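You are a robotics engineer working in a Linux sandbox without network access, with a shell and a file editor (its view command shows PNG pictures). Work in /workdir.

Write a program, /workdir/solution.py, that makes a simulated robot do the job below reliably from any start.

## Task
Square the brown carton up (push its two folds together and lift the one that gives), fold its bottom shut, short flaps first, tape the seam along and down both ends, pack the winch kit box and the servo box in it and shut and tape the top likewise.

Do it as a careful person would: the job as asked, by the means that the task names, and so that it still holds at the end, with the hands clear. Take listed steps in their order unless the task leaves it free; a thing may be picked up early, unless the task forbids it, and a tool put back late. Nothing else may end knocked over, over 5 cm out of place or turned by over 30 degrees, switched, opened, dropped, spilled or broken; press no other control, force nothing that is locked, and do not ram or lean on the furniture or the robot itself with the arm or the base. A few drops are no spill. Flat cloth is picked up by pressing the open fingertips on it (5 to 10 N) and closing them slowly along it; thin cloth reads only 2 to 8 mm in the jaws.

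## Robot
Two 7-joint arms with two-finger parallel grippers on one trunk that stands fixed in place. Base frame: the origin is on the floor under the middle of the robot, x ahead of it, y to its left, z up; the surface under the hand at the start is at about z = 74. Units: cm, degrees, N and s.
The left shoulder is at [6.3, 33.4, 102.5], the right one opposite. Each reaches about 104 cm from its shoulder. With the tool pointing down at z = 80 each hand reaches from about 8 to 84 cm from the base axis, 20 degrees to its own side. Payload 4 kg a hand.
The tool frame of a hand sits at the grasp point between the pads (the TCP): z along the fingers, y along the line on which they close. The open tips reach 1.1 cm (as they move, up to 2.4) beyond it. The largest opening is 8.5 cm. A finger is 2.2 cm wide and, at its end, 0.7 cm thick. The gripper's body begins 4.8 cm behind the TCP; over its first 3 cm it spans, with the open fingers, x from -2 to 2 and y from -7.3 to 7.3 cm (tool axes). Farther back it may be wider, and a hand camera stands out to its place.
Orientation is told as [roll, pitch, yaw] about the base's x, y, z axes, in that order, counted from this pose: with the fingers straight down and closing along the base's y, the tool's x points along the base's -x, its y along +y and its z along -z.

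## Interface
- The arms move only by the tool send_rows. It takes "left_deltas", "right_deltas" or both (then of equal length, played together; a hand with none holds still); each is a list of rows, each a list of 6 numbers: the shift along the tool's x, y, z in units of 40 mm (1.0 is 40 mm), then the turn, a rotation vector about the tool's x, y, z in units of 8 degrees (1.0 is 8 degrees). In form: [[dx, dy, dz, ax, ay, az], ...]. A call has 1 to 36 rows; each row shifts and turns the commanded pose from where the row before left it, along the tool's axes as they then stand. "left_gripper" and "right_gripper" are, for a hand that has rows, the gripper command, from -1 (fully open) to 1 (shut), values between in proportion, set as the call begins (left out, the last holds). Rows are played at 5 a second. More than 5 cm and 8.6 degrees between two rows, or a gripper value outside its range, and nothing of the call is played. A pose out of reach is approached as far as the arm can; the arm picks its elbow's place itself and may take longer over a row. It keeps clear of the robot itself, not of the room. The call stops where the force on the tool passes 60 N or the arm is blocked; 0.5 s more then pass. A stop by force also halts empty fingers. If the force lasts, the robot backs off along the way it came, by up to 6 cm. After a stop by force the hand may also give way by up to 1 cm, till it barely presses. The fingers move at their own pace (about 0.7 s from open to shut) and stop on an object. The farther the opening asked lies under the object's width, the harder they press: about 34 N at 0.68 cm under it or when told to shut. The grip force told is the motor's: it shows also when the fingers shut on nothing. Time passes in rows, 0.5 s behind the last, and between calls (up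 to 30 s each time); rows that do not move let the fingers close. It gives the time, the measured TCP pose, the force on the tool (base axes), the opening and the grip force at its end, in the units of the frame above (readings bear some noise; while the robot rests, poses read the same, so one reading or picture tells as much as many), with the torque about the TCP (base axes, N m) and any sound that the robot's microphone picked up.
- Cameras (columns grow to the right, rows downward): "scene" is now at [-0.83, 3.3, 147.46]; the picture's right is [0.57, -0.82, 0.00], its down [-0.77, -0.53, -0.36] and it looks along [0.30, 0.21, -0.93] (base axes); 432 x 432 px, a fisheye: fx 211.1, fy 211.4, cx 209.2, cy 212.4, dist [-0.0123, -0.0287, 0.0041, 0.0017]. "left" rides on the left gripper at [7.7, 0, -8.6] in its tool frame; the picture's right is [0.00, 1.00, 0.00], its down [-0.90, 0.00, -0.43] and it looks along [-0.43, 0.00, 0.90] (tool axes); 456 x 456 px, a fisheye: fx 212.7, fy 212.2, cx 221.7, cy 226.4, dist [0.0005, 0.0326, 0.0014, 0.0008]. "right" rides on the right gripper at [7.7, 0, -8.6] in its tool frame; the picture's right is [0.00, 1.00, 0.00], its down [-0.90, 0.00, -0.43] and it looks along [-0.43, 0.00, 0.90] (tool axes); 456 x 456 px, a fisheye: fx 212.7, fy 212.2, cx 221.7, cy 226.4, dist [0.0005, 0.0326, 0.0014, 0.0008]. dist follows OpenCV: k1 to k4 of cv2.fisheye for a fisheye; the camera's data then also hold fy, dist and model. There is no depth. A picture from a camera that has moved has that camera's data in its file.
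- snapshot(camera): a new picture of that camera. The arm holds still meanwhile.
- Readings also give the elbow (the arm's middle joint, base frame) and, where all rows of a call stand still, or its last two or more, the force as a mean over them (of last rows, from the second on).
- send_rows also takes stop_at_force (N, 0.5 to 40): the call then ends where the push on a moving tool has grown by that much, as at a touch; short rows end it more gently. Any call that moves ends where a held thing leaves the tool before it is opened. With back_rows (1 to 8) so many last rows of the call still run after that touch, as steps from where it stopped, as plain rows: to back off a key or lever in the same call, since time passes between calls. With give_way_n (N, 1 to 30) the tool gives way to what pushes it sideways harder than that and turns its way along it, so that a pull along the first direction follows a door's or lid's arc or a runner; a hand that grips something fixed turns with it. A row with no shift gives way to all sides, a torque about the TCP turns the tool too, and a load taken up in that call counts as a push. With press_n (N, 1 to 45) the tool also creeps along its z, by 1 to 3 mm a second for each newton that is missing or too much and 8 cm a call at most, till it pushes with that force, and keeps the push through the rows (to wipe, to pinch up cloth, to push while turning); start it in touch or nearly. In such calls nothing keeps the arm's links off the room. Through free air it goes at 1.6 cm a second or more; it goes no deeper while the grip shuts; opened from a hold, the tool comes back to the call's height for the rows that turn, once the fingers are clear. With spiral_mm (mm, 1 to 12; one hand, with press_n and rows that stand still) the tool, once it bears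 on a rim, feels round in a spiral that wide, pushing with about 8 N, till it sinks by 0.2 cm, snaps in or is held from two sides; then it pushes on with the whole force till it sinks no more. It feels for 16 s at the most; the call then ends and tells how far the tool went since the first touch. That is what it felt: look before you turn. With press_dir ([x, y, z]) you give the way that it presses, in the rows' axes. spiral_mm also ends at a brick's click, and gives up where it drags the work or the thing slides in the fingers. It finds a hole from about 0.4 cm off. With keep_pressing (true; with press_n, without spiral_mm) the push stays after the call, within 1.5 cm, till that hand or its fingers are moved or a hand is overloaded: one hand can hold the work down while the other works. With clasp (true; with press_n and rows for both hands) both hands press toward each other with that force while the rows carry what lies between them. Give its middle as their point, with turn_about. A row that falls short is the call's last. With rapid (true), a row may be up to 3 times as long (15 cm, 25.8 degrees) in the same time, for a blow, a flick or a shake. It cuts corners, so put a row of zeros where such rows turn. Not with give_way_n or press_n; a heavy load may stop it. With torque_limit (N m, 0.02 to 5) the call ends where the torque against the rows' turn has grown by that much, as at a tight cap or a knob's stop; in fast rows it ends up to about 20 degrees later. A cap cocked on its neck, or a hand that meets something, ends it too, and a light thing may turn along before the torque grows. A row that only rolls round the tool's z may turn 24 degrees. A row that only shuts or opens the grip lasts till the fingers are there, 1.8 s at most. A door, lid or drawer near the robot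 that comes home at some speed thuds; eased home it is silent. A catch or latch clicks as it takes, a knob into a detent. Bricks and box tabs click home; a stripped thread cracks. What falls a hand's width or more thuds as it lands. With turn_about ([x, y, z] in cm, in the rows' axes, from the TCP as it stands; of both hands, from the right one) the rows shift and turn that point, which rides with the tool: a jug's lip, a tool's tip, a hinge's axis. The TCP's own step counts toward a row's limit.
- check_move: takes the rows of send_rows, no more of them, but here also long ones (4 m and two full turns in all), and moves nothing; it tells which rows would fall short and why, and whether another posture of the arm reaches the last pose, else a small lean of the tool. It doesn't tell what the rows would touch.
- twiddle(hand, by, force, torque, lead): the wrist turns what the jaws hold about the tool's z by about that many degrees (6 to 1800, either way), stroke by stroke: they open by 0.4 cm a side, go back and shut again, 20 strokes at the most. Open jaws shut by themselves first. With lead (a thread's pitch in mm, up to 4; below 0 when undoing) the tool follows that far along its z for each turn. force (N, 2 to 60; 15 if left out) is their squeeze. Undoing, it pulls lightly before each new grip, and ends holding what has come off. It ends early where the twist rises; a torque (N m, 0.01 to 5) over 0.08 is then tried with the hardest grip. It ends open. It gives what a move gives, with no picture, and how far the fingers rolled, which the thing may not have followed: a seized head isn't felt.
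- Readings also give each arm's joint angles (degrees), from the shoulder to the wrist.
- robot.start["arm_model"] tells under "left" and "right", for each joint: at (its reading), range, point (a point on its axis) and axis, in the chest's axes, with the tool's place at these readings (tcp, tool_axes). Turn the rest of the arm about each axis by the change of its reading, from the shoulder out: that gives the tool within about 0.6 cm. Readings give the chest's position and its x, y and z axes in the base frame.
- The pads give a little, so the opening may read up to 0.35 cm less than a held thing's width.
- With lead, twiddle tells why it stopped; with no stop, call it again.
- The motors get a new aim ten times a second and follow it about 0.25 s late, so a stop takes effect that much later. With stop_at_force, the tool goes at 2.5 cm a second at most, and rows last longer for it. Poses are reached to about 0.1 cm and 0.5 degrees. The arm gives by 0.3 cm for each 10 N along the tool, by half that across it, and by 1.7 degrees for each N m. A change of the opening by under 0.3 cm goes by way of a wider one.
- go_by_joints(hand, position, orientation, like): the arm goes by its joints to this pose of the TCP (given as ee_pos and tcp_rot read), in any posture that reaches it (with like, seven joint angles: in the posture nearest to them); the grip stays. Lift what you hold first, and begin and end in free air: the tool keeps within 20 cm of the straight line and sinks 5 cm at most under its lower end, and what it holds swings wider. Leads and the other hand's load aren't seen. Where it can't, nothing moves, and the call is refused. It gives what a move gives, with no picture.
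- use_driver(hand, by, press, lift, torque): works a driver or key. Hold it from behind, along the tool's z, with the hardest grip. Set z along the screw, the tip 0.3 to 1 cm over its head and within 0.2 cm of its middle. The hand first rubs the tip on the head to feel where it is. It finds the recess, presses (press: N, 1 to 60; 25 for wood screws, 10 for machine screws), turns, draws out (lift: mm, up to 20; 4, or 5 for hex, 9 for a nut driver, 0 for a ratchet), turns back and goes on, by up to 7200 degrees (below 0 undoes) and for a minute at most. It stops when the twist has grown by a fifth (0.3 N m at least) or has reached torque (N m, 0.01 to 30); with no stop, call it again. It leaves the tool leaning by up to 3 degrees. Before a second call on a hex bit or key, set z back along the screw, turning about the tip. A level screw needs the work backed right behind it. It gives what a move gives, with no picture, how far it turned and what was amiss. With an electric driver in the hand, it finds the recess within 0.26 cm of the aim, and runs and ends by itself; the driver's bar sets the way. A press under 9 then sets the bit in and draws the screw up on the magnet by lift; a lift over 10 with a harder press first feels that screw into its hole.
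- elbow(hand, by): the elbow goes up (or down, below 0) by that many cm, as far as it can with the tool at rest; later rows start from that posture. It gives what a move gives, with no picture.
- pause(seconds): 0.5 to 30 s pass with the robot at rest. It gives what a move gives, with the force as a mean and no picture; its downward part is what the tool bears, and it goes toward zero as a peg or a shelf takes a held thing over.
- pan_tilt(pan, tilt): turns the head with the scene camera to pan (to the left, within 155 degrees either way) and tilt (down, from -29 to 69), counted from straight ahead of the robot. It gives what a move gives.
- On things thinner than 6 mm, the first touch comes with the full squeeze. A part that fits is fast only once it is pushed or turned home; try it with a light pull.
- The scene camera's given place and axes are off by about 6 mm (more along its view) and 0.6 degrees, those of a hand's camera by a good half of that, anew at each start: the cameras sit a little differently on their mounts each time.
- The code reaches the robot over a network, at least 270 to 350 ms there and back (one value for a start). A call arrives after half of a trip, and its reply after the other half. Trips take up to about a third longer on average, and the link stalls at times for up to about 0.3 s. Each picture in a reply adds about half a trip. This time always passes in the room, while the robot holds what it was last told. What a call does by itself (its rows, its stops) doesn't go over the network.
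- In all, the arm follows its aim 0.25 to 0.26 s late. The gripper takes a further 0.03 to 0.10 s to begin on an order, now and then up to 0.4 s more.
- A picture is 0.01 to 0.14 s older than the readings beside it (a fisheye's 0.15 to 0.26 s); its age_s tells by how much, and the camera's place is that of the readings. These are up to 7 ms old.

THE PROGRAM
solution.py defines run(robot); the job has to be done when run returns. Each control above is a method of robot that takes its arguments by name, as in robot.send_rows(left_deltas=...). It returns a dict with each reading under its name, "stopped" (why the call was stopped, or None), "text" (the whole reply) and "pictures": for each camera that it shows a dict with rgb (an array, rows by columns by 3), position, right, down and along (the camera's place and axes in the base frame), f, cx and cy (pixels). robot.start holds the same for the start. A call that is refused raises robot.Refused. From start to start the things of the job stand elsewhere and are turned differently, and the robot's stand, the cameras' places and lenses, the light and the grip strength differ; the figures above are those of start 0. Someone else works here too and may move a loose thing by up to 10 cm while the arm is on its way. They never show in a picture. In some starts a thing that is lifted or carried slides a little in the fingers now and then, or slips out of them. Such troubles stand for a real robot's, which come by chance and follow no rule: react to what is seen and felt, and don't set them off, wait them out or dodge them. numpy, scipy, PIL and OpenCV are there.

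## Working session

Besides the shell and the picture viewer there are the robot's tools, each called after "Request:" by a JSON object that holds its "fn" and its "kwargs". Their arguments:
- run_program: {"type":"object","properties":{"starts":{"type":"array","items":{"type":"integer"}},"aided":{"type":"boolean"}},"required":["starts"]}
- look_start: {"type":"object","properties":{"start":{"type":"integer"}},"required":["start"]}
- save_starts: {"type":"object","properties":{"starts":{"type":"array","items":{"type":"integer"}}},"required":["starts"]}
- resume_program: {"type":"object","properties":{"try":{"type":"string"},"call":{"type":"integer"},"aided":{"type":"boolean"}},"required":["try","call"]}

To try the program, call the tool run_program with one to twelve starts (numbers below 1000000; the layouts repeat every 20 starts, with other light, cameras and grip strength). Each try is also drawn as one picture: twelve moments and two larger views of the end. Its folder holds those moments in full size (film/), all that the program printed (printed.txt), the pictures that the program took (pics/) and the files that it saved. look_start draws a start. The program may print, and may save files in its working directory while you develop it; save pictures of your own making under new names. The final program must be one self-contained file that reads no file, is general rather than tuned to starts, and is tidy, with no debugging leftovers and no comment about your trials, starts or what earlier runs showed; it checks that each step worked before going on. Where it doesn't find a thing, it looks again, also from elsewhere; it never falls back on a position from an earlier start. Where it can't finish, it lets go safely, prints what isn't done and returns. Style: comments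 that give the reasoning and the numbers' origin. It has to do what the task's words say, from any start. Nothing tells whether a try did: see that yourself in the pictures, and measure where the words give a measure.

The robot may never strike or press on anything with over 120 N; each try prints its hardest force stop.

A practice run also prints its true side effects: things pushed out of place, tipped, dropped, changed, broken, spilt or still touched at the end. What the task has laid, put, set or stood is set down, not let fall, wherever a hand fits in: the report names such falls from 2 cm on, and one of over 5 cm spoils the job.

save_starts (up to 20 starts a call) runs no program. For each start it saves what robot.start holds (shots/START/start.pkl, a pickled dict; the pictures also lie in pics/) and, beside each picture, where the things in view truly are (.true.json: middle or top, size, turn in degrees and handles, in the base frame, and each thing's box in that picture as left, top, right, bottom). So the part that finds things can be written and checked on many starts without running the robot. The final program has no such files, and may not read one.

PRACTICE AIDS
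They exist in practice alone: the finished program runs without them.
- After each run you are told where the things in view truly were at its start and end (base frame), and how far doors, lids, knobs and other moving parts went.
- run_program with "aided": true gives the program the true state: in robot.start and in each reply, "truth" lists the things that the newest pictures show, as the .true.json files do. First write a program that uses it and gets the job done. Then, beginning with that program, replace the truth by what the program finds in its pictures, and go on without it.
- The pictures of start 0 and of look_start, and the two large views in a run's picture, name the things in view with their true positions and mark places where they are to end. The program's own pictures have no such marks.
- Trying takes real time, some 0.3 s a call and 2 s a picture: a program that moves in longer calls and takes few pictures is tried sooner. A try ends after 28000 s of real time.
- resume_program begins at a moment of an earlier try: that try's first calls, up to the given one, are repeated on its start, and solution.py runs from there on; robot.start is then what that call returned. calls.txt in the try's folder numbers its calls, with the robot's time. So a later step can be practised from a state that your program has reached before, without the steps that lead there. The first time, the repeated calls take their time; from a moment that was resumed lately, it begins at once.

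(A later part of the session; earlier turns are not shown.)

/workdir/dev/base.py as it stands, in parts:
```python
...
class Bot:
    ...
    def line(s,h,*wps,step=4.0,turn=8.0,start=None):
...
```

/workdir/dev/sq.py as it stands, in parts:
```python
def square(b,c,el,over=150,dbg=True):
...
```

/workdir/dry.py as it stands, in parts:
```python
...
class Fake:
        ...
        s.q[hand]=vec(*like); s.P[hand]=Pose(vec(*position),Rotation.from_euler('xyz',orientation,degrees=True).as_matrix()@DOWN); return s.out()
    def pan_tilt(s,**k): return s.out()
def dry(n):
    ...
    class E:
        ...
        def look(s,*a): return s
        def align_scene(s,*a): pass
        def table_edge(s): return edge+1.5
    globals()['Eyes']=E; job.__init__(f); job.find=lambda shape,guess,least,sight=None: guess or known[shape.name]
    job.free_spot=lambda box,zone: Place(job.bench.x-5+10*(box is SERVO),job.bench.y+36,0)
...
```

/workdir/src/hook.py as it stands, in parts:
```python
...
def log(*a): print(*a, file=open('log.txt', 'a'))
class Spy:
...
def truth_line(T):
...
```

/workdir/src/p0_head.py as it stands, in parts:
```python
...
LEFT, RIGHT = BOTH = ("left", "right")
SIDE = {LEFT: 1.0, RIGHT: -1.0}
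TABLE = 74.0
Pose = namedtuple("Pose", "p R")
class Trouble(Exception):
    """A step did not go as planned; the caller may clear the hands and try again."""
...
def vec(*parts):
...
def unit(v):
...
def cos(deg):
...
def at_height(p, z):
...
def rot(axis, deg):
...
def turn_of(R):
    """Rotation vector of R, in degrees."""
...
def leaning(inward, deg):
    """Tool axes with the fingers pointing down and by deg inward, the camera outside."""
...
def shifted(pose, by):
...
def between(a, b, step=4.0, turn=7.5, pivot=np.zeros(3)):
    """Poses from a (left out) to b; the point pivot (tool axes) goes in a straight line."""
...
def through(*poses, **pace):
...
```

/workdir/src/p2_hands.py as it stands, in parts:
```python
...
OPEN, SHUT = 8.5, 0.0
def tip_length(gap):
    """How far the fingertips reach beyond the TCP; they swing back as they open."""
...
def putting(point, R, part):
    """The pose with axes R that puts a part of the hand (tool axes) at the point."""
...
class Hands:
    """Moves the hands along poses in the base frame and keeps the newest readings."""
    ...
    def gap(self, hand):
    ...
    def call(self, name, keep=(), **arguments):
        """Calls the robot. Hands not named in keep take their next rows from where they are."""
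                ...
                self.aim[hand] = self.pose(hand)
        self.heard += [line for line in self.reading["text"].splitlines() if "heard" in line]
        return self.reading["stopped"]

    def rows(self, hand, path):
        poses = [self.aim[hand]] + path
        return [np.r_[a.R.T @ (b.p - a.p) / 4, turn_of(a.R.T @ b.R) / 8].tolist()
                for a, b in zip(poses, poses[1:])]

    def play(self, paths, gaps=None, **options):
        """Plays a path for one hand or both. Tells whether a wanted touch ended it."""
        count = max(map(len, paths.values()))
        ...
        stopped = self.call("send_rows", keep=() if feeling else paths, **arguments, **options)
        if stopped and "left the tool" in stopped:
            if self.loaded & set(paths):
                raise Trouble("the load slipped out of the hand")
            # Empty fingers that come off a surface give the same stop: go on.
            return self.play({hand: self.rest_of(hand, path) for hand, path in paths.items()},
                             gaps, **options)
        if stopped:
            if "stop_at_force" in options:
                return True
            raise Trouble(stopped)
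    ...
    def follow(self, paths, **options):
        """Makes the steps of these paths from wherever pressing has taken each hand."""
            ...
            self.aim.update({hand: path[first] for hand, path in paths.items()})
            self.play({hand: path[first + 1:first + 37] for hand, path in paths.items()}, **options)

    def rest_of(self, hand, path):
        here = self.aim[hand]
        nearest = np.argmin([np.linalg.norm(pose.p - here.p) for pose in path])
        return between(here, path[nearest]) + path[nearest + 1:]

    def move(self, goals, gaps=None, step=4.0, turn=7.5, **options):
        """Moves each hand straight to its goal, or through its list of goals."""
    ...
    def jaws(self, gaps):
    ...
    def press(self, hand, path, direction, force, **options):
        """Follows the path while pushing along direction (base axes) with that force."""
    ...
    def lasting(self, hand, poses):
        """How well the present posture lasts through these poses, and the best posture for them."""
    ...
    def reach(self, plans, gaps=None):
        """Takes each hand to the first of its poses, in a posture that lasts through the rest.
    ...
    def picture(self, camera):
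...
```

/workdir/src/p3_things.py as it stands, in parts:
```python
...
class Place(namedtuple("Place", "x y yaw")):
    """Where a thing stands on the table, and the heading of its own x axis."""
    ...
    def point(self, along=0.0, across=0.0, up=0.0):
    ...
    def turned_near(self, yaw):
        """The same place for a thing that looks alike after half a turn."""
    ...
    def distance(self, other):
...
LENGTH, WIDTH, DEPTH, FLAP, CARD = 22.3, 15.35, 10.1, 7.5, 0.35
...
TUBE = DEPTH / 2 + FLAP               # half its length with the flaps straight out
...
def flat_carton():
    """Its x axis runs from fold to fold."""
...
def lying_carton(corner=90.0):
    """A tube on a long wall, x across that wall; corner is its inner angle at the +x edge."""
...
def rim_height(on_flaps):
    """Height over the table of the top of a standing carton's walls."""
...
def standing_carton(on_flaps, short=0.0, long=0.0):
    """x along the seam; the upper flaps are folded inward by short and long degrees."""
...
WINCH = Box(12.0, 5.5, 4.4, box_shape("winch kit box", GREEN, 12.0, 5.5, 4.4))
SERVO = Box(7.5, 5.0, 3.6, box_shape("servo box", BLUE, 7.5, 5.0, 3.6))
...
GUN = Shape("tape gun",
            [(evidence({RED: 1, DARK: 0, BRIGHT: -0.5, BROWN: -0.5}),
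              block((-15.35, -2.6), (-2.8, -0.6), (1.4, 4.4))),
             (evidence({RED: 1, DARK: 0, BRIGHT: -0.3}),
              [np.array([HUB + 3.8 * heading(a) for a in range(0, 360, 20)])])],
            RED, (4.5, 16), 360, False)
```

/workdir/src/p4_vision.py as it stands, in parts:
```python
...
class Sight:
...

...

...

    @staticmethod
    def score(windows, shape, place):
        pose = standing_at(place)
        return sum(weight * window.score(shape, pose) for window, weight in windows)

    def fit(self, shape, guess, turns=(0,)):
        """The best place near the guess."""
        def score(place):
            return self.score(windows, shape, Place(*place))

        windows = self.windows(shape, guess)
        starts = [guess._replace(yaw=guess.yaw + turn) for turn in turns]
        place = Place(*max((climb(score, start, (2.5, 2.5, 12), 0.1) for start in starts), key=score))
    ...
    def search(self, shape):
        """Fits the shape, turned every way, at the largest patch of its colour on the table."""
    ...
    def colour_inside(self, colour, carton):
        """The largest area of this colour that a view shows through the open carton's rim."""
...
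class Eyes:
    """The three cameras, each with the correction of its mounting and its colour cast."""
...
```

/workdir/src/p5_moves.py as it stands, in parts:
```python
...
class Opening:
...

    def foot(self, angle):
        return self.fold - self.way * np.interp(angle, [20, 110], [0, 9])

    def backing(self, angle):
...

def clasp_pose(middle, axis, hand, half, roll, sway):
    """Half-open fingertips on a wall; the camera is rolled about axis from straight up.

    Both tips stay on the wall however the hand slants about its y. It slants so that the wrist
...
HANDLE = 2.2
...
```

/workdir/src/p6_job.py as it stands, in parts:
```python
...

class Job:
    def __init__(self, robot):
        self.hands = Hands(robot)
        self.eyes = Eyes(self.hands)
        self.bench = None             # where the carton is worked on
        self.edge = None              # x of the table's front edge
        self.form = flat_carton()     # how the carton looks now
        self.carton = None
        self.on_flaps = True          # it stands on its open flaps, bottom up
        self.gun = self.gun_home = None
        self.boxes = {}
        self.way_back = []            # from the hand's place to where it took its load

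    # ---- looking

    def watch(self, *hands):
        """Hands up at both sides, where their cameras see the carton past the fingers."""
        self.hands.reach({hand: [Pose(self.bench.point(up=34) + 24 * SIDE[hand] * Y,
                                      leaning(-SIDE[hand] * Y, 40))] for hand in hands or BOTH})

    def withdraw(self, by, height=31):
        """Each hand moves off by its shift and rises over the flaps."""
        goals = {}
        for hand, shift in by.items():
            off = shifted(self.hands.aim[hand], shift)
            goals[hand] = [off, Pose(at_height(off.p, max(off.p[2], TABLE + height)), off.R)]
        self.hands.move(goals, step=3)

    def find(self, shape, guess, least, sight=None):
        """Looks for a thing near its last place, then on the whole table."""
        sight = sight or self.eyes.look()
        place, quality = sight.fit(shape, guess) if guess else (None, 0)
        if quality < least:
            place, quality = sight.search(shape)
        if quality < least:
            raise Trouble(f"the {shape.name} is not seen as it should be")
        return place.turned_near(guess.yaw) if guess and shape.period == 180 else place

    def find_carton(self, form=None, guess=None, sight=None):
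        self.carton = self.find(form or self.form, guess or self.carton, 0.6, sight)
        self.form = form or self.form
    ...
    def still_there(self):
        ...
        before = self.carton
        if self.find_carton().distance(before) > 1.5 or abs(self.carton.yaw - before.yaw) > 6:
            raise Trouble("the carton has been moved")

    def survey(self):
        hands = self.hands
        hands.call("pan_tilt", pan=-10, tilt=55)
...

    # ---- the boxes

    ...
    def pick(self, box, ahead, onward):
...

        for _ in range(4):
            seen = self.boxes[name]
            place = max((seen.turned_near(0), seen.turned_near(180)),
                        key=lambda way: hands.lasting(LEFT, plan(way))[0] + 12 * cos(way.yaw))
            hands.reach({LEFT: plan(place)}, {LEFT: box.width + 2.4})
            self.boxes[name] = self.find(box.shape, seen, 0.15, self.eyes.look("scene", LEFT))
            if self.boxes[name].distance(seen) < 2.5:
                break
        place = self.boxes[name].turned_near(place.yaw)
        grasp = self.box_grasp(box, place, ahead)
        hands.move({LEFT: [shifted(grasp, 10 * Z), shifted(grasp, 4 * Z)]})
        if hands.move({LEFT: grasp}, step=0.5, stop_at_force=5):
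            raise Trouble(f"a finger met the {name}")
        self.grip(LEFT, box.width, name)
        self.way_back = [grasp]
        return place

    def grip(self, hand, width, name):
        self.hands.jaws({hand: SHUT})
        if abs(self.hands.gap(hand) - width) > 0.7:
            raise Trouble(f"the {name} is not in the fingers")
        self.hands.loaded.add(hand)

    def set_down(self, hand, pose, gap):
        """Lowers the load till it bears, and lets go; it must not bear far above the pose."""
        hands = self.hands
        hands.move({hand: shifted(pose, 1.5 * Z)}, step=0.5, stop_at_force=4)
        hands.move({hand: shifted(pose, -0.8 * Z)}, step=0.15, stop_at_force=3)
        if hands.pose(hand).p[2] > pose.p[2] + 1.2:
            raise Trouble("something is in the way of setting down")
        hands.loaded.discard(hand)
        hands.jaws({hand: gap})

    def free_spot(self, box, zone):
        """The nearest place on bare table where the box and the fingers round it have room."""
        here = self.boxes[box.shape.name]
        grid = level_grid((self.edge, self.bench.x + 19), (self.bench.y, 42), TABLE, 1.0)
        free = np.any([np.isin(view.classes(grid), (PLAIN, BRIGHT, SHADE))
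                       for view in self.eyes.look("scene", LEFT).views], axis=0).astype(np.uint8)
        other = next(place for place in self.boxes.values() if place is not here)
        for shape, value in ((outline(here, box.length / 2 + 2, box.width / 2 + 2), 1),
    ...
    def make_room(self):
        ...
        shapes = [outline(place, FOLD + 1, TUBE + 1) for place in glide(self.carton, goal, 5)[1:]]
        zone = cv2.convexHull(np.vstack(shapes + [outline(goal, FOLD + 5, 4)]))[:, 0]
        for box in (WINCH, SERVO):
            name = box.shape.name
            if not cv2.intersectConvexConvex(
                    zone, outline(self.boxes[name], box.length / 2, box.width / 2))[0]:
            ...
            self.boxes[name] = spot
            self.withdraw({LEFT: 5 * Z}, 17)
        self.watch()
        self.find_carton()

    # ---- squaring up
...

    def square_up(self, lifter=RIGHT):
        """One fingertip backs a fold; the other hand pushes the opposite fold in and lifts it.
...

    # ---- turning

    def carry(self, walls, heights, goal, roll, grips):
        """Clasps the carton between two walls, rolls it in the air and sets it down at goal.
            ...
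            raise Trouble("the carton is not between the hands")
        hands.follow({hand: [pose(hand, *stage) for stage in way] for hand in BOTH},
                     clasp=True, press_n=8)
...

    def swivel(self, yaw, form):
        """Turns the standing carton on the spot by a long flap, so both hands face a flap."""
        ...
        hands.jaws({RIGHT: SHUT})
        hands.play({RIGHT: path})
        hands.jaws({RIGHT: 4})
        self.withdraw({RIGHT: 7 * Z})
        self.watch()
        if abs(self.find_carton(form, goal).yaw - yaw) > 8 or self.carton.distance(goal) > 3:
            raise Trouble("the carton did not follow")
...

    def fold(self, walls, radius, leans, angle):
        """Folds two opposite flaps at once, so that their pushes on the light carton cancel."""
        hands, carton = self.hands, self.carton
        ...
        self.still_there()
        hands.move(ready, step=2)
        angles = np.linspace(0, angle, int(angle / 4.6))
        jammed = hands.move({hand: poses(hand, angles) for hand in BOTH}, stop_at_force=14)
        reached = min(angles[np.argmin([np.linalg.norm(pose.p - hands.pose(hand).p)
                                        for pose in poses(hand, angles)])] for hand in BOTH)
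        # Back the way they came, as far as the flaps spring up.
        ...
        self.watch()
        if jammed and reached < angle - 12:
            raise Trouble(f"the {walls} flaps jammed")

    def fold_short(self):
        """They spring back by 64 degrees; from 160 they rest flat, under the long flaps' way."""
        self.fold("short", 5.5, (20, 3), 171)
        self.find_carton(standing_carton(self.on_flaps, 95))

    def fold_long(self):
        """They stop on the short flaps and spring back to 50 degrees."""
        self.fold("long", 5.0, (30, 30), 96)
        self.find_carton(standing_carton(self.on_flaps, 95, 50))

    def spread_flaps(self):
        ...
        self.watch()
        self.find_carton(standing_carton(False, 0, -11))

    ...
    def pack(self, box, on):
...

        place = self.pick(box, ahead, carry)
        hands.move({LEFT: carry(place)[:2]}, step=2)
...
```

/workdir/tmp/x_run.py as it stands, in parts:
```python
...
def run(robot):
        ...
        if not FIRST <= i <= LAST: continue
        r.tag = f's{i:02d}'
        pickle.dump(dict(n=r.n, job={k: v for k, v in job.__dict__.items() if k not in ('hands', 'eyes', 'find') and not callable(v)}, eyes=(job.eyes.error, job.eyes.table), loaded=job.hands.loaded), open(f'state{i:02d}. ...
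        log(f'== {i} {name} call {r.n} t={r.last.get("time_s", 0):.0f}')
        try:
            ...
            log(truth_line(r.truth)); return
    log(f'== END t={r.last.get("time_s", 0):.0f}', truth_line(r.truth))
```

View /workdir/tmp/a.png

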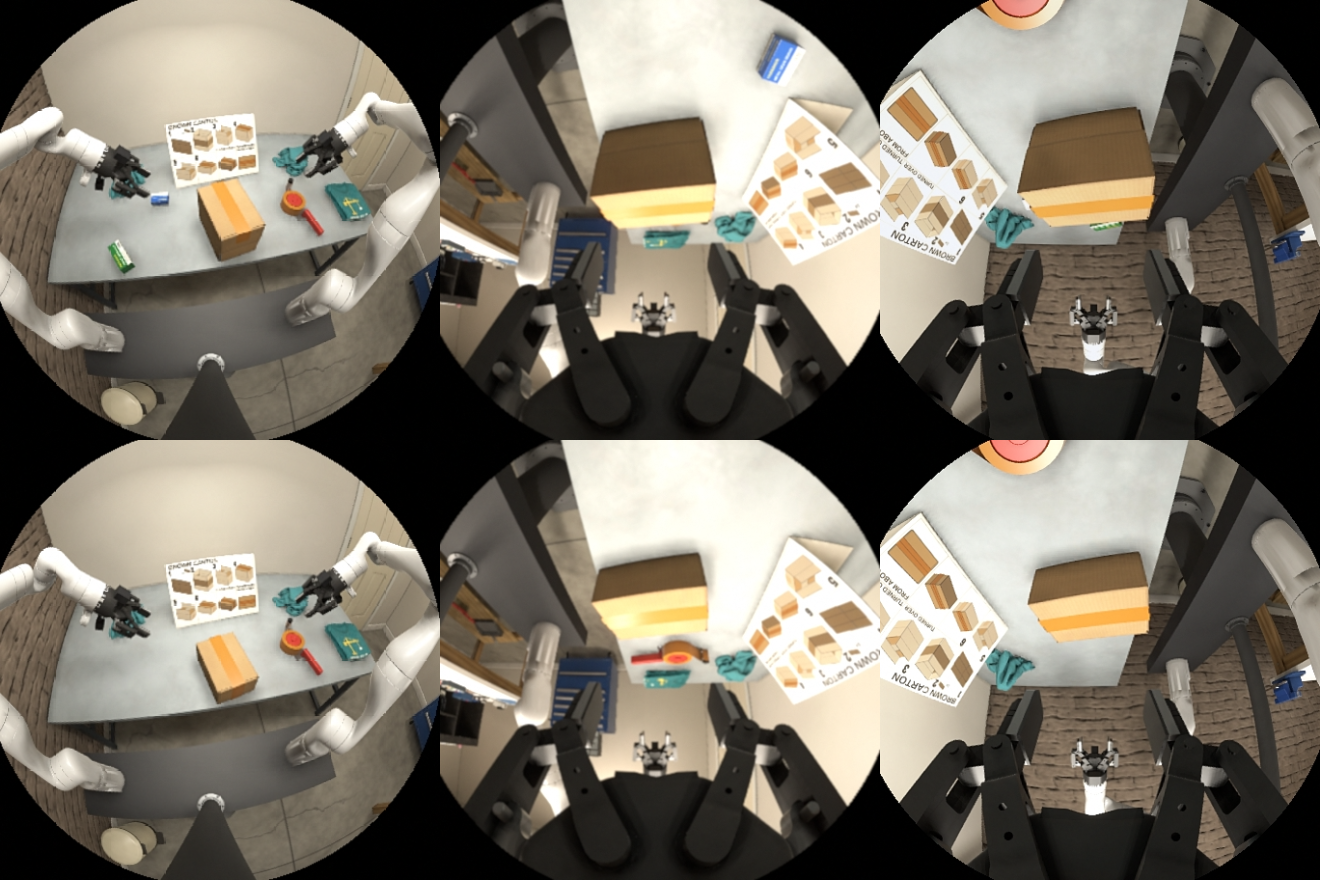

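```bash
cd /workdir && python3 - <<'E'
p='src/p6_job.py'; s=open(p).read()
def cut(a,b,new):
    global s
    i=s.index(a); j=s.index(b,i) if b else len(s); s=s[:i]+new+s[j:]

cut("class Job:","    # ---- the boxes",'''class Job:
    """The steps. Each checks its own result, and each can be begun again after a mishap."""

    def __init__(self, robot):
        self.hands = Hands(robot)
        self.eyes = Eyes(self.hands)
        self.tries = 0                # how often the present step has failed
        self.pan = None
        self.edge = None              # x of the table's front edge
        self.bench = None             # where the carton is worked on
        self.carton = None
        self.forms = {0: flat_carton()}   # how the carton may look now, by what each look means
        self.form = 0
        self.on_flaps = True          # it stands on its open flaps, bottom up
        self.boxes = {}               # the places of those not yet packed
        self.gun = self.gun_home = None
        self.held = HeldGun()
        self.put_back = None          # puts down what a hand holds

    # ---- looking

    def watch_pose(self, hand):
        """Up at the side, where the camera sees the carton past the fingers."""
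        ahead = (0, -7, 6)[self.tries % 3]
        return Pose(self.bench.point(up=34) + vec(ahead, 24 * SIDE[hand], 0),
                    leaning(-SIDE[hand] * Y, 40))

    def turn_head(self):
        """Each new try looks from elsewhere."""
        pan = (-10, 12, -32)[self.tries % 3]
        if pan != self.pan:
            self.hands.call("pan_tilt", pan=pan, tilt=55)
            self.pan = pan

    def watch(self, *hands):
        self.turn_head()
        self.hands.reach({hand: [self.watch_pose(hand)] for hand in hands or BOTH})

    def withdraw(self, by, height=31):
        """Each hand moves off by its shift and rises over the flaps."""
        goals = {}
        for hand, shift in by.items():
            off = shifted(self.hands.aim[hand], shift)
            goals[hand] = [off, Pose(at_height(off.p, max(off.p[2], TABLE + height)), off.R)]
        self.hands.move(goals, step=3)

    def find(self, forms, guess, least, sight):
        """Looks near a thing's last place, then on the whole table; gives its form and place."""
        for near in [guess, None] if guess else [None]:
            fits = {form: sight.fit(shape, near) if near else sight.search(shape)
                    for form, shape in forms.items()}
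            form = max(fits, key=lambda form: fits[form].evidence * abs(fits[form].share))
            if fits[form].share >= least:
                return form, fits[form].place
        raise Trouble(f"the {forms[form].name} is not seen as it should be")

    def find_carton(self, guess=None, sight=None):
        guess = guess or self.carton
        self.form, place = self.find(self.forms, guess, 0.6, sight or self.eyes.look())
        self.carton = place.turned_near(guess.yaw if guess else 90)
        return self.carton

    def find_box(self, box, sight):
        name = box.shape.name
        self.boxes[name] = self.find({0: box.shape}, self.boxes.get(name), 0.15, sight)[1]
        return self.boxes[name]

    def find_gun(self, sight):
        self.gun = self.find({0: GUN}, self.gun, 0.45, sight)[1]
        return self.gun

    def still_there(self, *cameras):
        """A last look before touching the carton: somebody may have moved it meanwhile."""
        before = self.carton
        now = self.find_carton(sight=self.eyes.look(*cameras))
        if now.distance(before) > 1.5 or abs(now.yaw - before.yaw) > 6:
            raise Trouble("the carton has been moved")

    def survey(self):
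        self.turn_head()
        ahead, aside = ((40, 0), (50, -10), (34, 7))[self.tries % 3]
        self.hands.reach({LEFT: [Pose(vec(ahead, 26 + aside, TABLE + 32), leaning(-Y, 12))],
                          RIGHT: [Pose(vec(ahead, -48 - aside, TABLE + 32), leaning(Y, 12))]})
        sight = self.eyes.look()
        self.eyes.align_scene(sight, self.forms[0], self.find_carton(sight=sight))
        self.find_carton(sight=sight)
        self.find_gun(sight)
        for box in (WINCH, SERVO):
            self.find_box(box, sight)
        self.edge = sight.table_edge()
        # Near the edge, for the gun needs room behind the carton; nearer than 37 the arm
        # folds up too far. The carton needs 24 cm from its middle to the gun's to turn round.
        self.bench = Place(float(np.clip(self.edge + 14, 37, 46)), max(-14.0, self.gun.y + 24), 90.0)

''')

cut("        for _ in range(4):\n            seen = self.boxes[name]","    def free_spot(",'''        for _ in range(4):
            seen = self.boxes[name]
            place = max((seen.turned_near(0), seen.turned_near(180)),
                        key=lambda way: hands.lasting(LEFT, plan(way))[0] + 12 * cos(way.yaw))
            hands.reach({LEFT: plan(place)}, {LEFT: box.width + 2.4})
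            if self.find_box(box, self.eyes.look("scene", LEFT)).distance(seen) < 2.5:
                break
        place = self.boxes[name].turned_near(place.yaw)
        grasp = self.box_grasp(box, place, ahead)
        hands.move({LEFT: [shifted(grasp, 10 * Z), shifted(grasp, 4 * Z)]})
        if hands.move({LEFT: grasp}, step=0.5, stop_at_force=5):
            raise Trouble(f"a finger met the {name}")
        # A box that has been dropped may lie on its narrow side.
        self.grip(LEFT, (box.height - 0.5, box.width + 0.5), name)

        def put_back():
            here = hands.aim[LEFT]
            height = max(here.p[2], grasp.p[2] + 6)
            if np.linalg.norm((here.p - self.carton.point())[:2]) < 20 < height - TABLE + 15 * self.standing:
                height = TABLE + 26
            hands.move({LEFT: [Pose(at_height(pose.p, height), pose.R) for pose in (here, grasp)]},
                       step=3)
            self.set_down(LEFT, grasp, box.width + 2)

        self.put_back = put_back
        return place

    def grip(self, hand, widths, name):
        self.hands.jaws({hand: SHUT})
        if not widths[0] < self.hands.gap(hand) < widths[1]:
            raise Trouble(f"the {name} is not in the fingers")
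        self.hands.loaded.add(hand)

    def set_down(self, hand, pose, gap):
        """Lowers the load till it bears, and lets go. One that has slid in the fingers or tipped
        hangs up to 4 cm lower, and a firmer push sets it level."""
        hands = self.hands
        hands.move({hand: shifted(pose, 5 * Z)}, step=0.5, stop_at_force=5)
        if hands.pose(hand).p[2] > pose.p[2] + 5.5:
            raise Trouble("something is in the way of setting down")
        hands.move({hand: shifted(pose, 0.8 * Z)}, step=0.3, stop_at_force=8)
        if hands.force(hand)[2] < 4:
            hands.move({hand: shifted(pose, -1.2 * Z)}, step=0.15, stop_at_force=3)
        hands.loaded.discard(hand)
        hands.jaws({hand: gap})

''')
s=s.replace('''            height = max(here.p[2], grasp.p[2] + 6)
            if np.linalg.norm((here.p - self.carton.point())[:2]) < 20 < height - TABLE + 15 * self.standing:
                height = TABLE + 26
            hands.move({LEFT: [Pose(at_height(pose.p, height), pose.R) for pose in (here, grasp)]},
                       step=3)
''','''            hands.move({LEFT: [Pose(at_height(pose.p, TABLE + 26), pose.R) for pose in (here, grasp)]
                        + [shifted(grasp, 6 * Z)]}, step=3)
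''')
s=s.replace('''        zone = cv2.convexHull(np.vstack(shapes + [outline(goal, FOLD + 5, 4)]))[:, 0]
        for box in (WINCH, SERVO):
            name = box.shape.name
''','''        zone = cv2.convexHull(np.vstack(shapes + [outline(goal, FOLD + 5, 4)]))[:, 0]
        for box in (WINCH, SERVO):
            name = box.shape.name
''')
s=s.replace('''            self.withdraw({LEFT: 5 * Z}, 17)
        self.watch()
        self.find_carton()
''','''            self.withdraw({LEFT: 5 * Z}, 17)
            self.watch(LEFT)
''')

cut("    def square_up(self, lifter","    # ---- turning",'''    def push_fold(self, hand, way, *stages):
        """Feels for the fold, then pushes it in and lifts it: a rise and a force for each stage."""
        hands = self.hands
        if not hands.shift({hand: 5 * way}, step=0.3, stop_at_force=4):
            raise Trouble("the carton's fold was not felt")
        for rise, force in stages:
            here = hands.aim[hand]
            hands.press(hand, between(here, shifted(here, rise * Z), 0.25), way, force)

    def break_creases(self, tube, lifter, backer):
        """One fingertip backs a fold; the other hand pushes the opposite fold in and lifts it."""
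        hands, way, back = self.hands, tube.way, tube.backing(0)
        push = putting(tube.fold - way * (2 * FOLD + 2) + 0.87 * Z, leaning(way, 7), TIP_EDGE)
        astride = shifted(tube.lifting(7), -2 * way)
        hands.reach({lifter: [shifted(push, 17 * Z), push, astride, tube.lifting(70),
                              tube.lifting(135)],
                     backer: [shifted(back, 17 * Z), back, tube.backing(70)] + tube.clearing()},
                    dict.fromkeys(BOTH, SHUT))
        self.still_there()
        down = {backer: shifted(back, 1.2 * way), lifter: push}
        hands.move({hand: shifted(pose, 2.5 * Z) for hand, pose in down.items()})
        if hands.move(down, step=0.4, stop_at_force=6) and hands.pose(backer).p[2] > back.p[2] + 0.3:
            raise Trouble("a finger came down on the carton")
        hands.move({backer: back, lifter: push}, step=0.5)
        # The creases break at about 25 N, and only under an upright finger; once they are open,
        # a light push keeps the fold on it. Let go, the fold stays some 3 cm up.
        self.push_fold(lifter, way, (2.5, 28), (3.5, 8))
        hands.shift({lifter: -2.5 * Z - 2.5 * way}, step=0.7)
        hands.move({lifter: [shifted(hands.aim[lifter], 4 * Z), shifted(astride, 6 * Z)]},
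                   {lifter: Opening.GAP})
        hands.move({lifter: astride}, step=1)
        self.push_fold(lifter, way, (4.3, 9))

    def square_up(self):
        """Card springs back: only when bent on to about 135 degrees does the tube rest square."""
        hands, angle = self.hands, self.form
        if angle >= 80:
            return
        if angle == 0:
            self.make_room()
            self.lay_straight()
            # Which fold gives does not show; if one has twice refused, the other is tried.
            self.carton = self.carton.turned_near(-90 if self.tries == 2 else 90)
        way = self.carton.along
        backer, lifter = BOTH if way[1] > 0 else BOTH[::-1]
        if angle == 0:
            tube = Opening(self.carton.point(FOLD), way)
            self.break_creases(tube, lifter, backer)
        else:
            tube = Opening(self.carton.point(LENGTH / 2 + Opening.drawn(angle)), way)
            ready = {backer: shifted(tube.backing(angle), 1.5 * way),
                     lifter: shifted(tube.lifting(angle - 12), Z - way)}
            hands.reach({backer: [shifted(ready[backer], 22 * Z), ready[backer]] + tube.clearing(),
                         lifter: [shifted(ready[lifter], 14 * Z), ready[lifter], tube.lifting(135)]},
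                        {backer: SHUT, lifter: Opening.GAP})
            self.still_there()
            hands.move(ready, step=1.5)
        self.forms = {0: flat_carton(), **{a: lying_carton(a) for a in (25, 45, 62, 74, 90)}}
        self.carton = Place(*(tube.fold - 19 * way)[:2], self.carton.yaw)
        angles = np.arange(max(angle - 6, 24), 113, 2.5)
        if hands.move({backer: list(map(tube.backing, angles)),
                       lifter: list(map(tube.lifting, angles))}, stop_at_force=25):
            raise Trouble("the carton did not open")
        aside, above = tube.clearing()
        hands.play({lifter: [tube.lifting(a) for a in range(113, 121)],
                    backer: between(hands.aim[backer], aside, 0.8)})
        hands.move({backer: above})
        hands.play({lifter: [tube.lifting(a) for a in np.arange(121, 141, 1.2)]}, stop_at_force=12)
        hands.move({lifter: [tube.lifting(a) for a in range(130, 84, -2)]})
        self.withdraw({lifter: 3 * Z - 2 * way, backer: 2 * way}, 26)
        self.watch()
        self.find_carton()
        if self.form < 80:
            raise Trouble(f"the carton sprang back to {self.form} degrees")

''')

cut("        hands.follow({hand: [pose(hand, *stage) for stage in way] for hand in BOTH},","    def swivel(",'''        paths = {hand: [pose(hand, *stage) for stage in way] for hand in BOTH}
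        try:
            hands.follow(paths, clasp=True, press_n=8)
        except Trouble:
            last = nearest(paths[RIGHT], hands.pose(RIGHT))
            hands.follow({hand: path[last::-1] for hand, path in paths.items()},
                         clasp=True, press_n=8)
            raise
        self.carton = goal
        arrived()
        hands.shift({hand: 3 * outward(goal, hand, walls) for hand in BOTH}, step=0.7)
        hands.move({hand: pose(hand, *off[1]) for hand in BOTH}, step=3)
        self.watch()
        self.find_carton()

    def expect(self, short=0.0, long=0.0):
        """From now on the standing carton's upper flaps are folded by these angles."""
        self.forms = {"standing": standing_carton(self.on_flaps, short, long)}

    def stand_up(self):
        """A quarter turn stands the tube on one end's flaps, with the other end's flaps up."""
        if self.form != "standing":
            self.forms = {"lying": lying_carton(), "standing": standing_carton(True)}
            self.carry("short", (WIDTH / 2, TUBE), self.bench, 90, LEVEL_CLASP)
        if self.form != "standing":
            raise Trouble("the carton does not stand")
        self.expect()

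    def turn_over(self):
        """Half a turn onto the taped bottom, square to the robot and not too near it. Held
        2.5 cm from the open rim, it starts and ends high enough for the hands."""
        def arrived():
            self.on_flaps = False
            self.expect()

        if self.on_flaps:
            self.carry("long", (FLAP + 2.5, rim_height(False) - 2.5),
                       Place(max(self.bench.x, 41), self.bench.y, 0.0), -180,
                       {LEFT: (220, 28), RIGHT: (180, 10)}, arrived)

''')
s=s.replace("def carry(self, walls, heights, goal, roll, grips):","def carry(self, walls, heights, goal, roll, grips, arrived=lambda: None):")
s=s.replace("def swivel(self, yaw, form):","def swivel(self, yaw):")
s=s.replace("if abs(self.find_carton(form, goal).yaw - yaw) > 8 or","if abs(self.find_carton(goal).yaw - yaw) > 8 or")
s=s.replace('''        hands.play({RIGHT: path})
        hands.jaws({RIGHT: 4})''','''        hands.play({RIGHT: path})
        self.carton = goal
        hands.jaws({RIGHT: 4})''').replace("self.find_carton(goal).yaw","self.find_carton().yaw")
s=s.replace('''        self.fold("short", 5.5, (20, 3), 171)
        self.find_carton(standing_carton(self.on_flaps, 95))''','''        self.fold("short", 5.5, (20, 3), 171, {a: (a, 0) for a in (0, 95)})''')
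s=s.replace('''        self.fold("long", 5.0, (30, 30), 96)
        self.find_carton(standing_carton(self.on_flaps, 95, 50))''','''        self.fold("long", 5.0, (30, 30), 96, {a: (95, a) for a in (0, 45)})''')
s=s.replace('''    def fold(self, walls, radius, leans, angle):
        """Folds two opposite flaps at once, so that their pushes on the light carton cancel."""''','''    def fold(self, walls, radius, leans, angle, rests):
        """Folds two opposite flaps at once, so that their pushes on the light carton cancel.

        rests gives the short and the long flaps' angles before and after, by these flaps' own.
        """''')
s=s.replace('''        hands.move(ready, step=2)
        angles =''','''        self.forms = {key: standing_carton(self.on_flaps, *flaps) for key, flaps in rests.items()}
        hands.move(ready, step=2)
        angles =''')
s=s.replace('''        reached = min(angles[np.argmin([np.linalg.norm(pose.p - hands.pose(hand).p)
                                        for pose in poses(hand, angles)])] for hand in BOTH)''','''        reached = min(angles[nearest(poses(hand, angles), hands.pose(hand))] for hand in BOTH)''')
s=s.replace('''        if jammed and reached < angle - 12:
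            raise Trouble(f"the {walls} flaps jammed")
''','''        self.find_carton()
        if jammed and reached < angle - 12 or not self.form:
            raise Trouble(f"the {walls} flaps did not go down")
        self.expect(*rests[self.form])
''')
s=s.replace("        self.find_carton(standing_carton(False, 0, -11))","        self.expect(0, -11)\n        self.find_carton()")

cut("        place = self.pick(box, ahead, carry)",None,'''        def packed():
            """Whether a patch of the box's colour, a quarter of its top, shows in the carton."""
            sight = self.eyes.look()
            self.find_carton(sight=sight)
            return sight.colour_inside(box.shape.colour, self.carton) > box.length * box.width / 8

        if not (self.tries and packed()):
            place = self.pick(box, ahead, carry)
            hands.move({LEFT: carry(place)[:2]}, step=2)
            self.find_carton(sight=self.eyes.look("scene", RIGHT))
            over, down = carry(place)[2:]
            hands.move({LEFT: over}, step=2, turn=6)
            self.set_down(LEFT, down, box.width + 1.2)
            hands.move({LEFT: over}, step=1.5)
            self.withdraw({LEFT: 0 * Z})
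            self.watch()
            if not packed():
                raise Trouble(f"the {box.shape.name} is not seen in the carton")

    # ---- the tape gun

    def seam(self):
        return Seam(self.carton, rim_height(self.on_flaps) + 0.3)

    def gun_path(self, poses, step, turn):
        return through(self.hands.aim[RIGHT], *map(self.held.hand, poses),
                       step=step, turn=turn, pivot=self.held.roller)

    def steer(self, poses, step=3.0, turn=6.0, **options):
        """Moves the gun through these poses of its own."""
        return self.hands.play({RIGHT: self.gun_path(poses, step, turn)}, **options)

    def over_seam(self):
        """Where the gun waits: 3 cm higher than the tips of the half-open flaps."""
        return self.seam().pose(10, 9, 84)

    def take_gun(self):
        hands, seam = self.hands, self.seam()
        self.held = HeldGun()
        for _ in range(4):
            seen = self.gun
            poses = raising(seen, self.bench) + [self.over_seam(), seam.pose(13, -5, 84),
                                                 seam.pose(-11, 1, 78), seam.pose(-13, -1, 12),
                                                 seam.pose(-13, -5, 55)]
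            # Less aslant than at the grasp, the hand's camera sees the whole gun.
            above = Pose(seen.point(*GRASP) + 16 * Z, gun_axes(seen.yaw, -15) @ GRIP)
            hands.reach({RIGHT: [above] + list(map(self.held.hand, poses))}, {RIGHT: 5.5})
            if self.find_gun(self.eyes.look("scene", RIGHT)).distance(seen) < 2.5:
                break
        flat, *rolled, hanging = raising(self.gun, self.bench)
        grasp = self.held.hand(flat)
        hands.move({RIGHT: shifted(grasp, 5 * Z)})
        if hands.move({RIGHT: grasp}, step=0.5, stop_at_force=5):
            raise Trouble("a finger met the tape gun")
        self.grip(RIGHT, (HANDLE - 0.4, HANDLE + 0.4), "tape gun")
        self.gun_home = self.gun_home or self.gun
        self.put_back = self.put_gun_back
        hands.picture(RIGHT)  #DEV
        self.steer(rolled, 2, 4)
        hands.picture(RIGHT)  #DEV
        self.steer([shifted(rolled[-1], 6 * Z), hanging])
        hands.picture(RIGHT)  #DEV

    def put_gun_back(self):
        hands = self.hands
        flat, *rolled, hanging = raising(self.gun_home, self.bench)
        here = self.held.gun(hands.pose(RIGHT))
        if np.linalg.norm((here.p - self.carton.point())[:2]) < 22:
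            top = self.over_seam().p[2]
            self.steer([Pose(at_height(here.p, top), here.R), Pose(at_height(hanging.p, top), hanging.R)])
        self.steer([shifted(rolled[-1], 8 * Z), shifted(rolled[-1], 4 * Z)])
        self.steer(rolled[-1:], 0.5, stop_at_force=4)
        self.steer(rolled[::-1] + [flat], 2, 4)
        hands.loaded.discard(RIGHT)
        self.gun = self.gun_home
        hands.jaws({RIGHT: 5.5})
        self.withdraw({RIGHT: 5 * Z}, 22)

    # ---- taping

    def hold_poses(self, seam):
        """Open left fingertips on the flaps, the hand leaning out of the gun's way: first a finger
        on each flap, near the seam's end; then both on the left flap, by its hinge."""
        def hold(point, inward, lean, gap):
            pose = putting(point, leaning(inward, lean), vec(1.1, 0, tip_length(gap)))
            return Pose(pose.p, pose.R @ rot(Z, 180))

        return (hold(seam.middle - 6.5 * seam.along, unit(seam.along - seam.across), 20, 8),
                hold(seam.middle + 5.8 * seam.across, -seam.across, 35, 7))

    def roller(self, seam):
        return seam.where(self.held.gun(self.hands.pose(RIGHT)))

    def bear(self, push, force):
        """Brings the roller to bear. The push builds up by only 1 mm a second for each newton
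        missing, and rolling off too early would tear the tape."""
        hands = self.hands
        if not hands.shift({RIGHT: 3.5 * push}, step=0.25, stop_at_force=2.5):
            raise Trouble("the roller did not meet the carton")
        touch = self.held.gun(hands.pose(RIGHT))
        hands.press(RIGHT, [hands.aim[RIGHT]] * 14, push, force)
        return touch

    def roll(self, seam, s, up, slope, push, force, step=0.4):
        """Rolls to s or up, whichever is given, pressing the roller on along push.

        Tells whether the tape was heard to rip off its roll, which it does every 2.3 cm.
        """
        now, before = self.roller(seam), self.hands.count("rip")
        goal = seam.pose(now[0] if s is None else s, now[1] if up is None else up, slope)
        self.hands.press(RIGHT, self.gun_path([goal], step, 3), push, force)
        return self.hands.count("rip") > before

    def lay_strip(self):
        """One strip: up the far wall, along the seam toward the robot and down the near wall.

        Tape sticks where the roller presses with about 5 N, and bridges 2 cm without. Pushed
        across its length, the gun pries the fingers open (at 3.6 cm times the grip force), so it
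        points at each face as nearly as the room behind the carton allows.
        """
        hands, seam = self.hands, self.seam()
        along, across, radius = seam.along, seam.across, ROLLER_RADIUS
        astride, aside = self.hold_poses(seam)
        leaving = [shifted(aside, 3 * Z), shifted(aside, 12 * Z + 10 * across)]
        self.steer([self.over_seam(), seam.pose(15, 9, 86)])
        hands.reach({LEFT: [shifted(astride, 12 * Z + 18 * across), shifted(astride, 12 * Z), astride,
                            aside, *leaving, self.watch_pose(LEFT)]}, {LEFT: 8})
        self.still_there()
        hands.move({LEFT: [shifted(astride, 12 * Z), shifted(astride, 6 * Z)]})
        hands.move({LEFT: astride}, step=0.4, stop_at_force=14)
        hands.press(LEFT, [hands.aim[LEFT]] * 4, -Z, 14, keep_pressing=True)

        self.steer([seam.pose(15, 9, 86), seam.pose(14.3, -5.3, 86)], 2)
        hands.heard.clear()
        far = seam.where(self.bear(-along, 7))[0] - radius + 0.1
        near = far - LENGTH - CARD
        stuck = [self.roll(seam, None, -0.5, 86, -along, 7)]
        hands.shift({RIGHT: 2.8 * Z}, step=0.5)
        hands.at_rest(RIGHT)
        self.steer([seam.pose(far - 0.4, 2.3, 82)], 0.5)
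        self.bear(-Z, 8)
        self.roll(seam, far - 6.8, None, 82, -Z, 8, 0.6)

        # These 7 cm of tape hold the flaps, so the left hand can leave the seam.
        hands.jaws({LEFT: OPEN})
        hands.shift({LEFT: 5 * Z}, step=1.5)
        hands.move({LEFT: [shifted(hands.aim[LEFT], 12 * across + 3 * Z),
                           shifted(aside, 5 * Z + 5 * across), shifted(aside, Z)]}, {LEFT: 7}, step=3)
        hands.press(LEFT, [hands.aim[LEFT]] * 7, -Z, 14, keep_pressing=True)
        hands.press(RIGHT, [hands.aim[RIGHT]] * 6, -Z, 8)
        stuck.append(self.roll(seam, near + 0.3, None, 78, -Z, 8, 0.6))

        # In a hop round the edge, past the lip that the long flaps' ends make there.
        top = self.roller(seam)[1] - radius
        hands.shift({RIGHT: 0.9 * Z}, step=0.5)
        hands.at_rest(RIGHT)
        self.steer([seam.pose(near - 1, top + 1.6, 45), seam.pose(near - 1.9, top + 0.3, 12),
                    seam.pose(near - 1.9, top - 1.4, 12)], 1.5, 5)
        self.bear(along, 7)
        stuck.append(self.roll(seam, None, top - 5.4, 12, along, 7))
        torn = hands.count("snap")

        # At a slope of about 50 degrees the blade meets the wall and cuts.
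        for slope in (44, *range(49, 71, 4)):
            self.roll(seam, None, None, slope, along, 5, 1.0)
            if hands.count("snap") > torn:
                break
        cut = hands.count("snap") > torn
        s, up = self.roller(seam)
        self.steer([seam.pose(s - 2.5, up, 55), seam.pose(near - 4, 2, 60),
                    seam.pose(near - 4, 9, 60)], 1.5, 4)
        hands.picture(RIGHT)  #DEV
        hands.move({LEFT: leaving}, step=1.5)
        self.watch(LEFT)
        return all(stuck) and cut and not torn

    def tape(self):
        goal = self.bench._replace(yaw=SEAM_YAW)
        self.forms = {a: standing_carton(self.on_flaps, 95, a) for a in (45, 90)}
        if self.carton.distance(goal) > 3.5 or abs(self.carton.yaw - goal.yaw) > 8:
            height = rim_height(self.on_flaps) - 2.5
            self.carry("long", (height, height), goal, 0, LEVEL_CLASP)
        if not self.tries:
            self.gun_home = None
        self.take_gun()
        self.find_carton(sight=self.eyes.look("scene", LEFT))
        whole = self.lay_strip()
        self.put_gun_back()
        self.watch()
        self.find_carton()
        if not whole or self.form != 90:
            raise Trouble("the strip of tape is not whole")
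        self.expect(95, 90)

    # ---- the whole

    def steps(self):
        def shut(end):
            return [(f"fold the {end}'s short flaps", self.fold_short),
                    ("turn the seam toward the robot", lambda: self.swivel(SEAM_YAW)),
                    (f"fold the {end}'s long flaps", self.fold_long),
                    (f"tape the {end}", self.tape)]

        return ([("find the things", self.survey), ("square the carton up", self.square_up),
                 ("stand the carton up", self.stand_up)]
                + shut("bottom")
                + [("turn the carton over", self.turn_over), ("spread the flaps", self.spread_flaps),
                   ("pack the winch kit box", lambda: self.pack(WINCH, 0.0)),
                   ("pack the servo box", lambda: self.pack(SERVO, WINCH.height)),
                   ("turn the short flaps toward the hands", lambda: self.swivel(-90))]
                + shut("top"))

    def let_go(self):
        """Brings both hands clear from wherever a step broke off; a load is put down first."""
        hands = self.hands
        for hand in sorted(set(BOTH) - hands.loaded):
            if hands.gap(hand) > 0.15 and hands.reading[hand + "_grip_force"] > 5:
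                hands.jaws({hand: min(hands.gap(hand) + 2, OPEN)})
            self.withdraw({hand: -4 * hands.pose(hand).R[:, 2]})
        if hands.loaded:
            self.put_back()
        if self.bench:
            self.watch()

    def attempt(self, step):
        """Does a step; after a mishap it clears the hands, looks afresh and begins again."""
        for self.tries in range(4):
            try:
                if self.tries and self.bench:
                    self.let_go()
                    self.find_carton()
                step()
                return True
            except Trouble as trouble:
                print(f"Trouble: {trouble}.")
        return False
''')
open(p,'w').write(s)

p='src/p5_moves.py'; s=open(p).read()
s=s.replace('''    def foot(self, angle):
        return self.fold - self.way * np.interp(angle, [20, 110], [0, 9])
''','''    @staticmethod
    def drawn(angle):
        return float(np.interp(angle, [20, 110], [0, 9]))

    def foot(self, angle):
        return self.fold - self.way * self.drawn(angle)

    def clearing(self):
        """The backing hand's way out from under the overhanging wall."""
        return [shifted(self.backing(112), 4 * self.way + 1.5 * Z),
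                putting(self.fold + 6 * self.way + 14 * Z, leaning(-self.way, 25), TIP)]
''')
s=s.replace('''

def clasp_pose(''','''LEVEL_CLASP = {LEFT: (180, 15), RIGHT: (0, 0)}    # the roll and sway that suit each wrist


def clasp_pose(''')
open(p,'w').write(s)

p='src/p0_head.py'; s=open(p).read()
s=s.rstrip('\n')+'''


def apart(a, b):
    """How far two poses differ; 2.5 degrees count like 1 cm."""
    return np.linalg.norm(a.p - b.p) + np.linalg.norm(turn_of(a.R.T @ b.R)) / 2.5


def nearest(path, pose):
    return int(np.argmin([apart(step, pose) for step in path]))

'''
open(p,'w').write(s)

p='src/p2_hands.py'; s=open(p).read()
s=s.replace('''        self.heard += [line for line in self.reading["text"].splitlines() if "heard" in line]
        return self.reading["stopped"]
''','''        self.heard += [line for line in self.reading["text"].splitlines() if "heard" in line]
        return self.reading["stopped"]

    def count(self, sound):
        return sum(line.count(sound) for line in self.heard)

    def at_rest(self, hand):
        """Once a push is off, the hand is where it aims."""
        self.aim[hand] = self.pose(hand)
''')
s=s.replace('''            if self.loaded & set(paths):
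                raise Trouble("the load slipped out of the hand")
''','''            if self.lost():
                raise Trouble("the load slipped out of the hand")
''')
s=s.replace('''        if stopped:
            if "stop_at_force" in options:''','''        if self.lost():
            raise Trouble("the load slipped out of the hand")
        if stopped:
            if "stop_at_force" in options:''')
s=s.replace('''        if stopped and "left the tool" in stopped:
            if self.lost():
                raise Trouble("the load slipped out of the hand")
            # Empty fingers that come off a surface give the same stop: go on.
            return self.play({hand: self.rest_of(hand, path) for hand, path in paths.items()},
                             gaps, **options)
        if self.lost():
            raise Trouble("the load slipped out of the hand")
''','''        # Whatever is carried here is over 2 cm thick.
        emptied = {hand for hand in self.loaded if self.gap(hand) < 1.2}
        if emptied:
            self.loaded -= emptied
            raise Trouble("the load slipped out of the hand")
        if stopped and "left the tool" in stopped:
            # Empty fingers that come off a surface give this stop too: go on.
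            return self.play({hand: self.rest_of(hand, path) for hand, path in paths.items()},
                             gaps, **options)
''')
s=s.replace('''            self.play({hand: path[first + 1:first + 37] for hand, path in paths.items()}, **options)
''','''            self.play({hand: path[first + 1:first + 37] for hand, path in paths.items()}, **options)
            if any(apart(path[:first + 37][-1], self.pose(hand)) > 6 for hand, path in paths.items()):
                raise Trouble("the hands have strayed from their way")
''')
s=s.replace('''        nearest = np.argmin([np.linalg.norm(pose.p - here.p) for pose in path])
        return between(here, path[nearest]) + path[nearest + 1:]''','''        index = nearest(path, here)
        return between(here, path[index]) + path[index + 1:]''')
open(p,'w').write(s)
E
cat > src/x_job.py <<'E'
import sys as _sys, types as _types
_m = _sys.modules['sol'] = _types.ModuleType('sol')
for _c in (Pose, Place, Shape, Box, HeldGun): _c.__module__ = 'sol'; setattr(_m, _c.__name__, _c)
STATE = None
FIRST, LAST = 0, 99
def print(*a, **k):
    import builtins
    if 'file' in k: builtins.print(*a, **k)
    else: log('PRINT', *a)
def run(robot):
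    r = Spy(robot)
    job = Job.__new__(Job)
    if STATE:
        st = pickle.loads(base64.b64decode(STATE)); r.n = st['n']
        job.hands = Hands(r); job.eyes = Eyes.__new__(Eyes); job.eyes.hands = job.hands
        job.__dict__.update(st['job']); job.eyes.error, job.eyes.table = st['eyes']; job.hands.loaded = st['loaded']
    else: job.__init__(r)
    def spy_find(forms, guess, least, sight):
        t0 = _time.process_time(); fits = []
        for m in ('fit', 'search'):
            def wrapit(f, m=m):
                def g(*a):
                    x = f(*a); fits.append(f'{m[0]}{x.share:.2f}'); return x
                return g
            setattr(sight, m, wrapit(getattr(Sight, m).__get__(sight)))
        name = next(iter(forms.values())).name
        try: form, p = Job.find(job, forms, guess, least, sight)
        except Trouble: log(f'  SEE#{r.n} {name} NOT FOUND', *fits, ' TRUE', truth_line(r.seen)); raise
        log(f'  SEE#{r.n} {name} [{form}] {p.x:.2f},{p.y:.2f},{p.yaw:.1f}', *fits, f't{_time.process_time()-t0:.1f}  TRUE', truth_line(r.seen))
        return form, p
    job.find = spy_find
    for i, (name, step) in enumerate(job.steps()):
        if not FIRST <= i <= LAST: continue
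        r.tag = f's{i:02d}'
        pickle.dump(dict(n=r.n, job={k: v for k, v in job.__dict__.items() if k not in ('hands', 'eyes', 'find') and not callable(v)}, eyes=(job.eyes.error, job.eyes.table), loaded=job.hands.loaded), open(f'state{i:02d}.pkl', 'wb'))
        log(f'== {i} {name} call {r.n} t={r.last.get("time_s", 0):.0f}')
        try: ok = job.attempt(step)
        except Exception as e: ok = False; log(traceback.format_exc())
        if not ok:
            log('FAILED', name)
            for c in Eyes.CAMERAS: job.hands.picture(c)
            log(truth_line(r.truth)); return
    log(f'== END t={r.last.get("time_s", 0):.0f}', truth_line(r.truth))
E
sed -i 's/job.find=lambda shape,guess,least,sight=None: guess or known\[shape.name\]/job.find=lambda forms,guess,least,sight: (list(forms)[-1], guess or known[next(iter(forms.values())).name])/' dry.py
sed -i 's/        def align_scene(s,\*a): pass/        def align_scene(s,*a): pass\n        def colour_inside(s,*a): return 50/; s/    def pan_tilt(s,\*\*k): return s.out()/    def pan_tilt(s,**k): return s.out()\n    def snapshot(s,camera): return {"pictures":{camera:None}}/' dry.py
grep -n "way_back\|self.form\b" src/p6_job.py | head -40; python3 dry.py 12 4
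```

```text
16:        self.form = 0
62:        self.form, place = self.find(self.forms, guess, 0.6, sight or self.eyes.look())
259:        hands, angle = self.hands, self.form
296:        if self.form < 80:
297:            raise Trouble(f"the carton sprang back to {self.form} degrees")
354:        if self.form != "standing":
357:        if self.form != "standing":
428:        if jammed and reached < angle - 12 or not self.form:
430:        self.expect(*rests[self.form])
669:        if not whole or self.form != 90:
12 44,-14 t=780 0:l239,r209 1:l56{'l':(4,[-16,55,-42,118,-37,10,-63])} 2:r187,l29 3:l54,l55 6:r78,l77,r76 7:r175 9:l65,l66{'l':(2,[42,58,-23,66,23,59,-156])} 10:l121,l104 11:r56 12:l54,l58 15:r106,l83,r81{'l':(3,[69,37,10,95,6,31,-33])}
4 37,-14 t=780 0:l232,r231 1:l80,l71{'l':(1,[62,42,29,113,-44,34,-91])} 2:r194 6:r83,l126{'r':(-6,[-74,106,-62,135,21,66,0]),'l':(1,[-82,-36,-130,94,-27,45,-9])} 7:r27,l122 9:l61,l100 10:l69{'l':(2,[46,52,-18,69,16,61,-154])} 15:l101{'r':(-3,[-69,104,-45,128,21,64,19]),'l':(2,[82,34,19,101,1,29,-35])}
```

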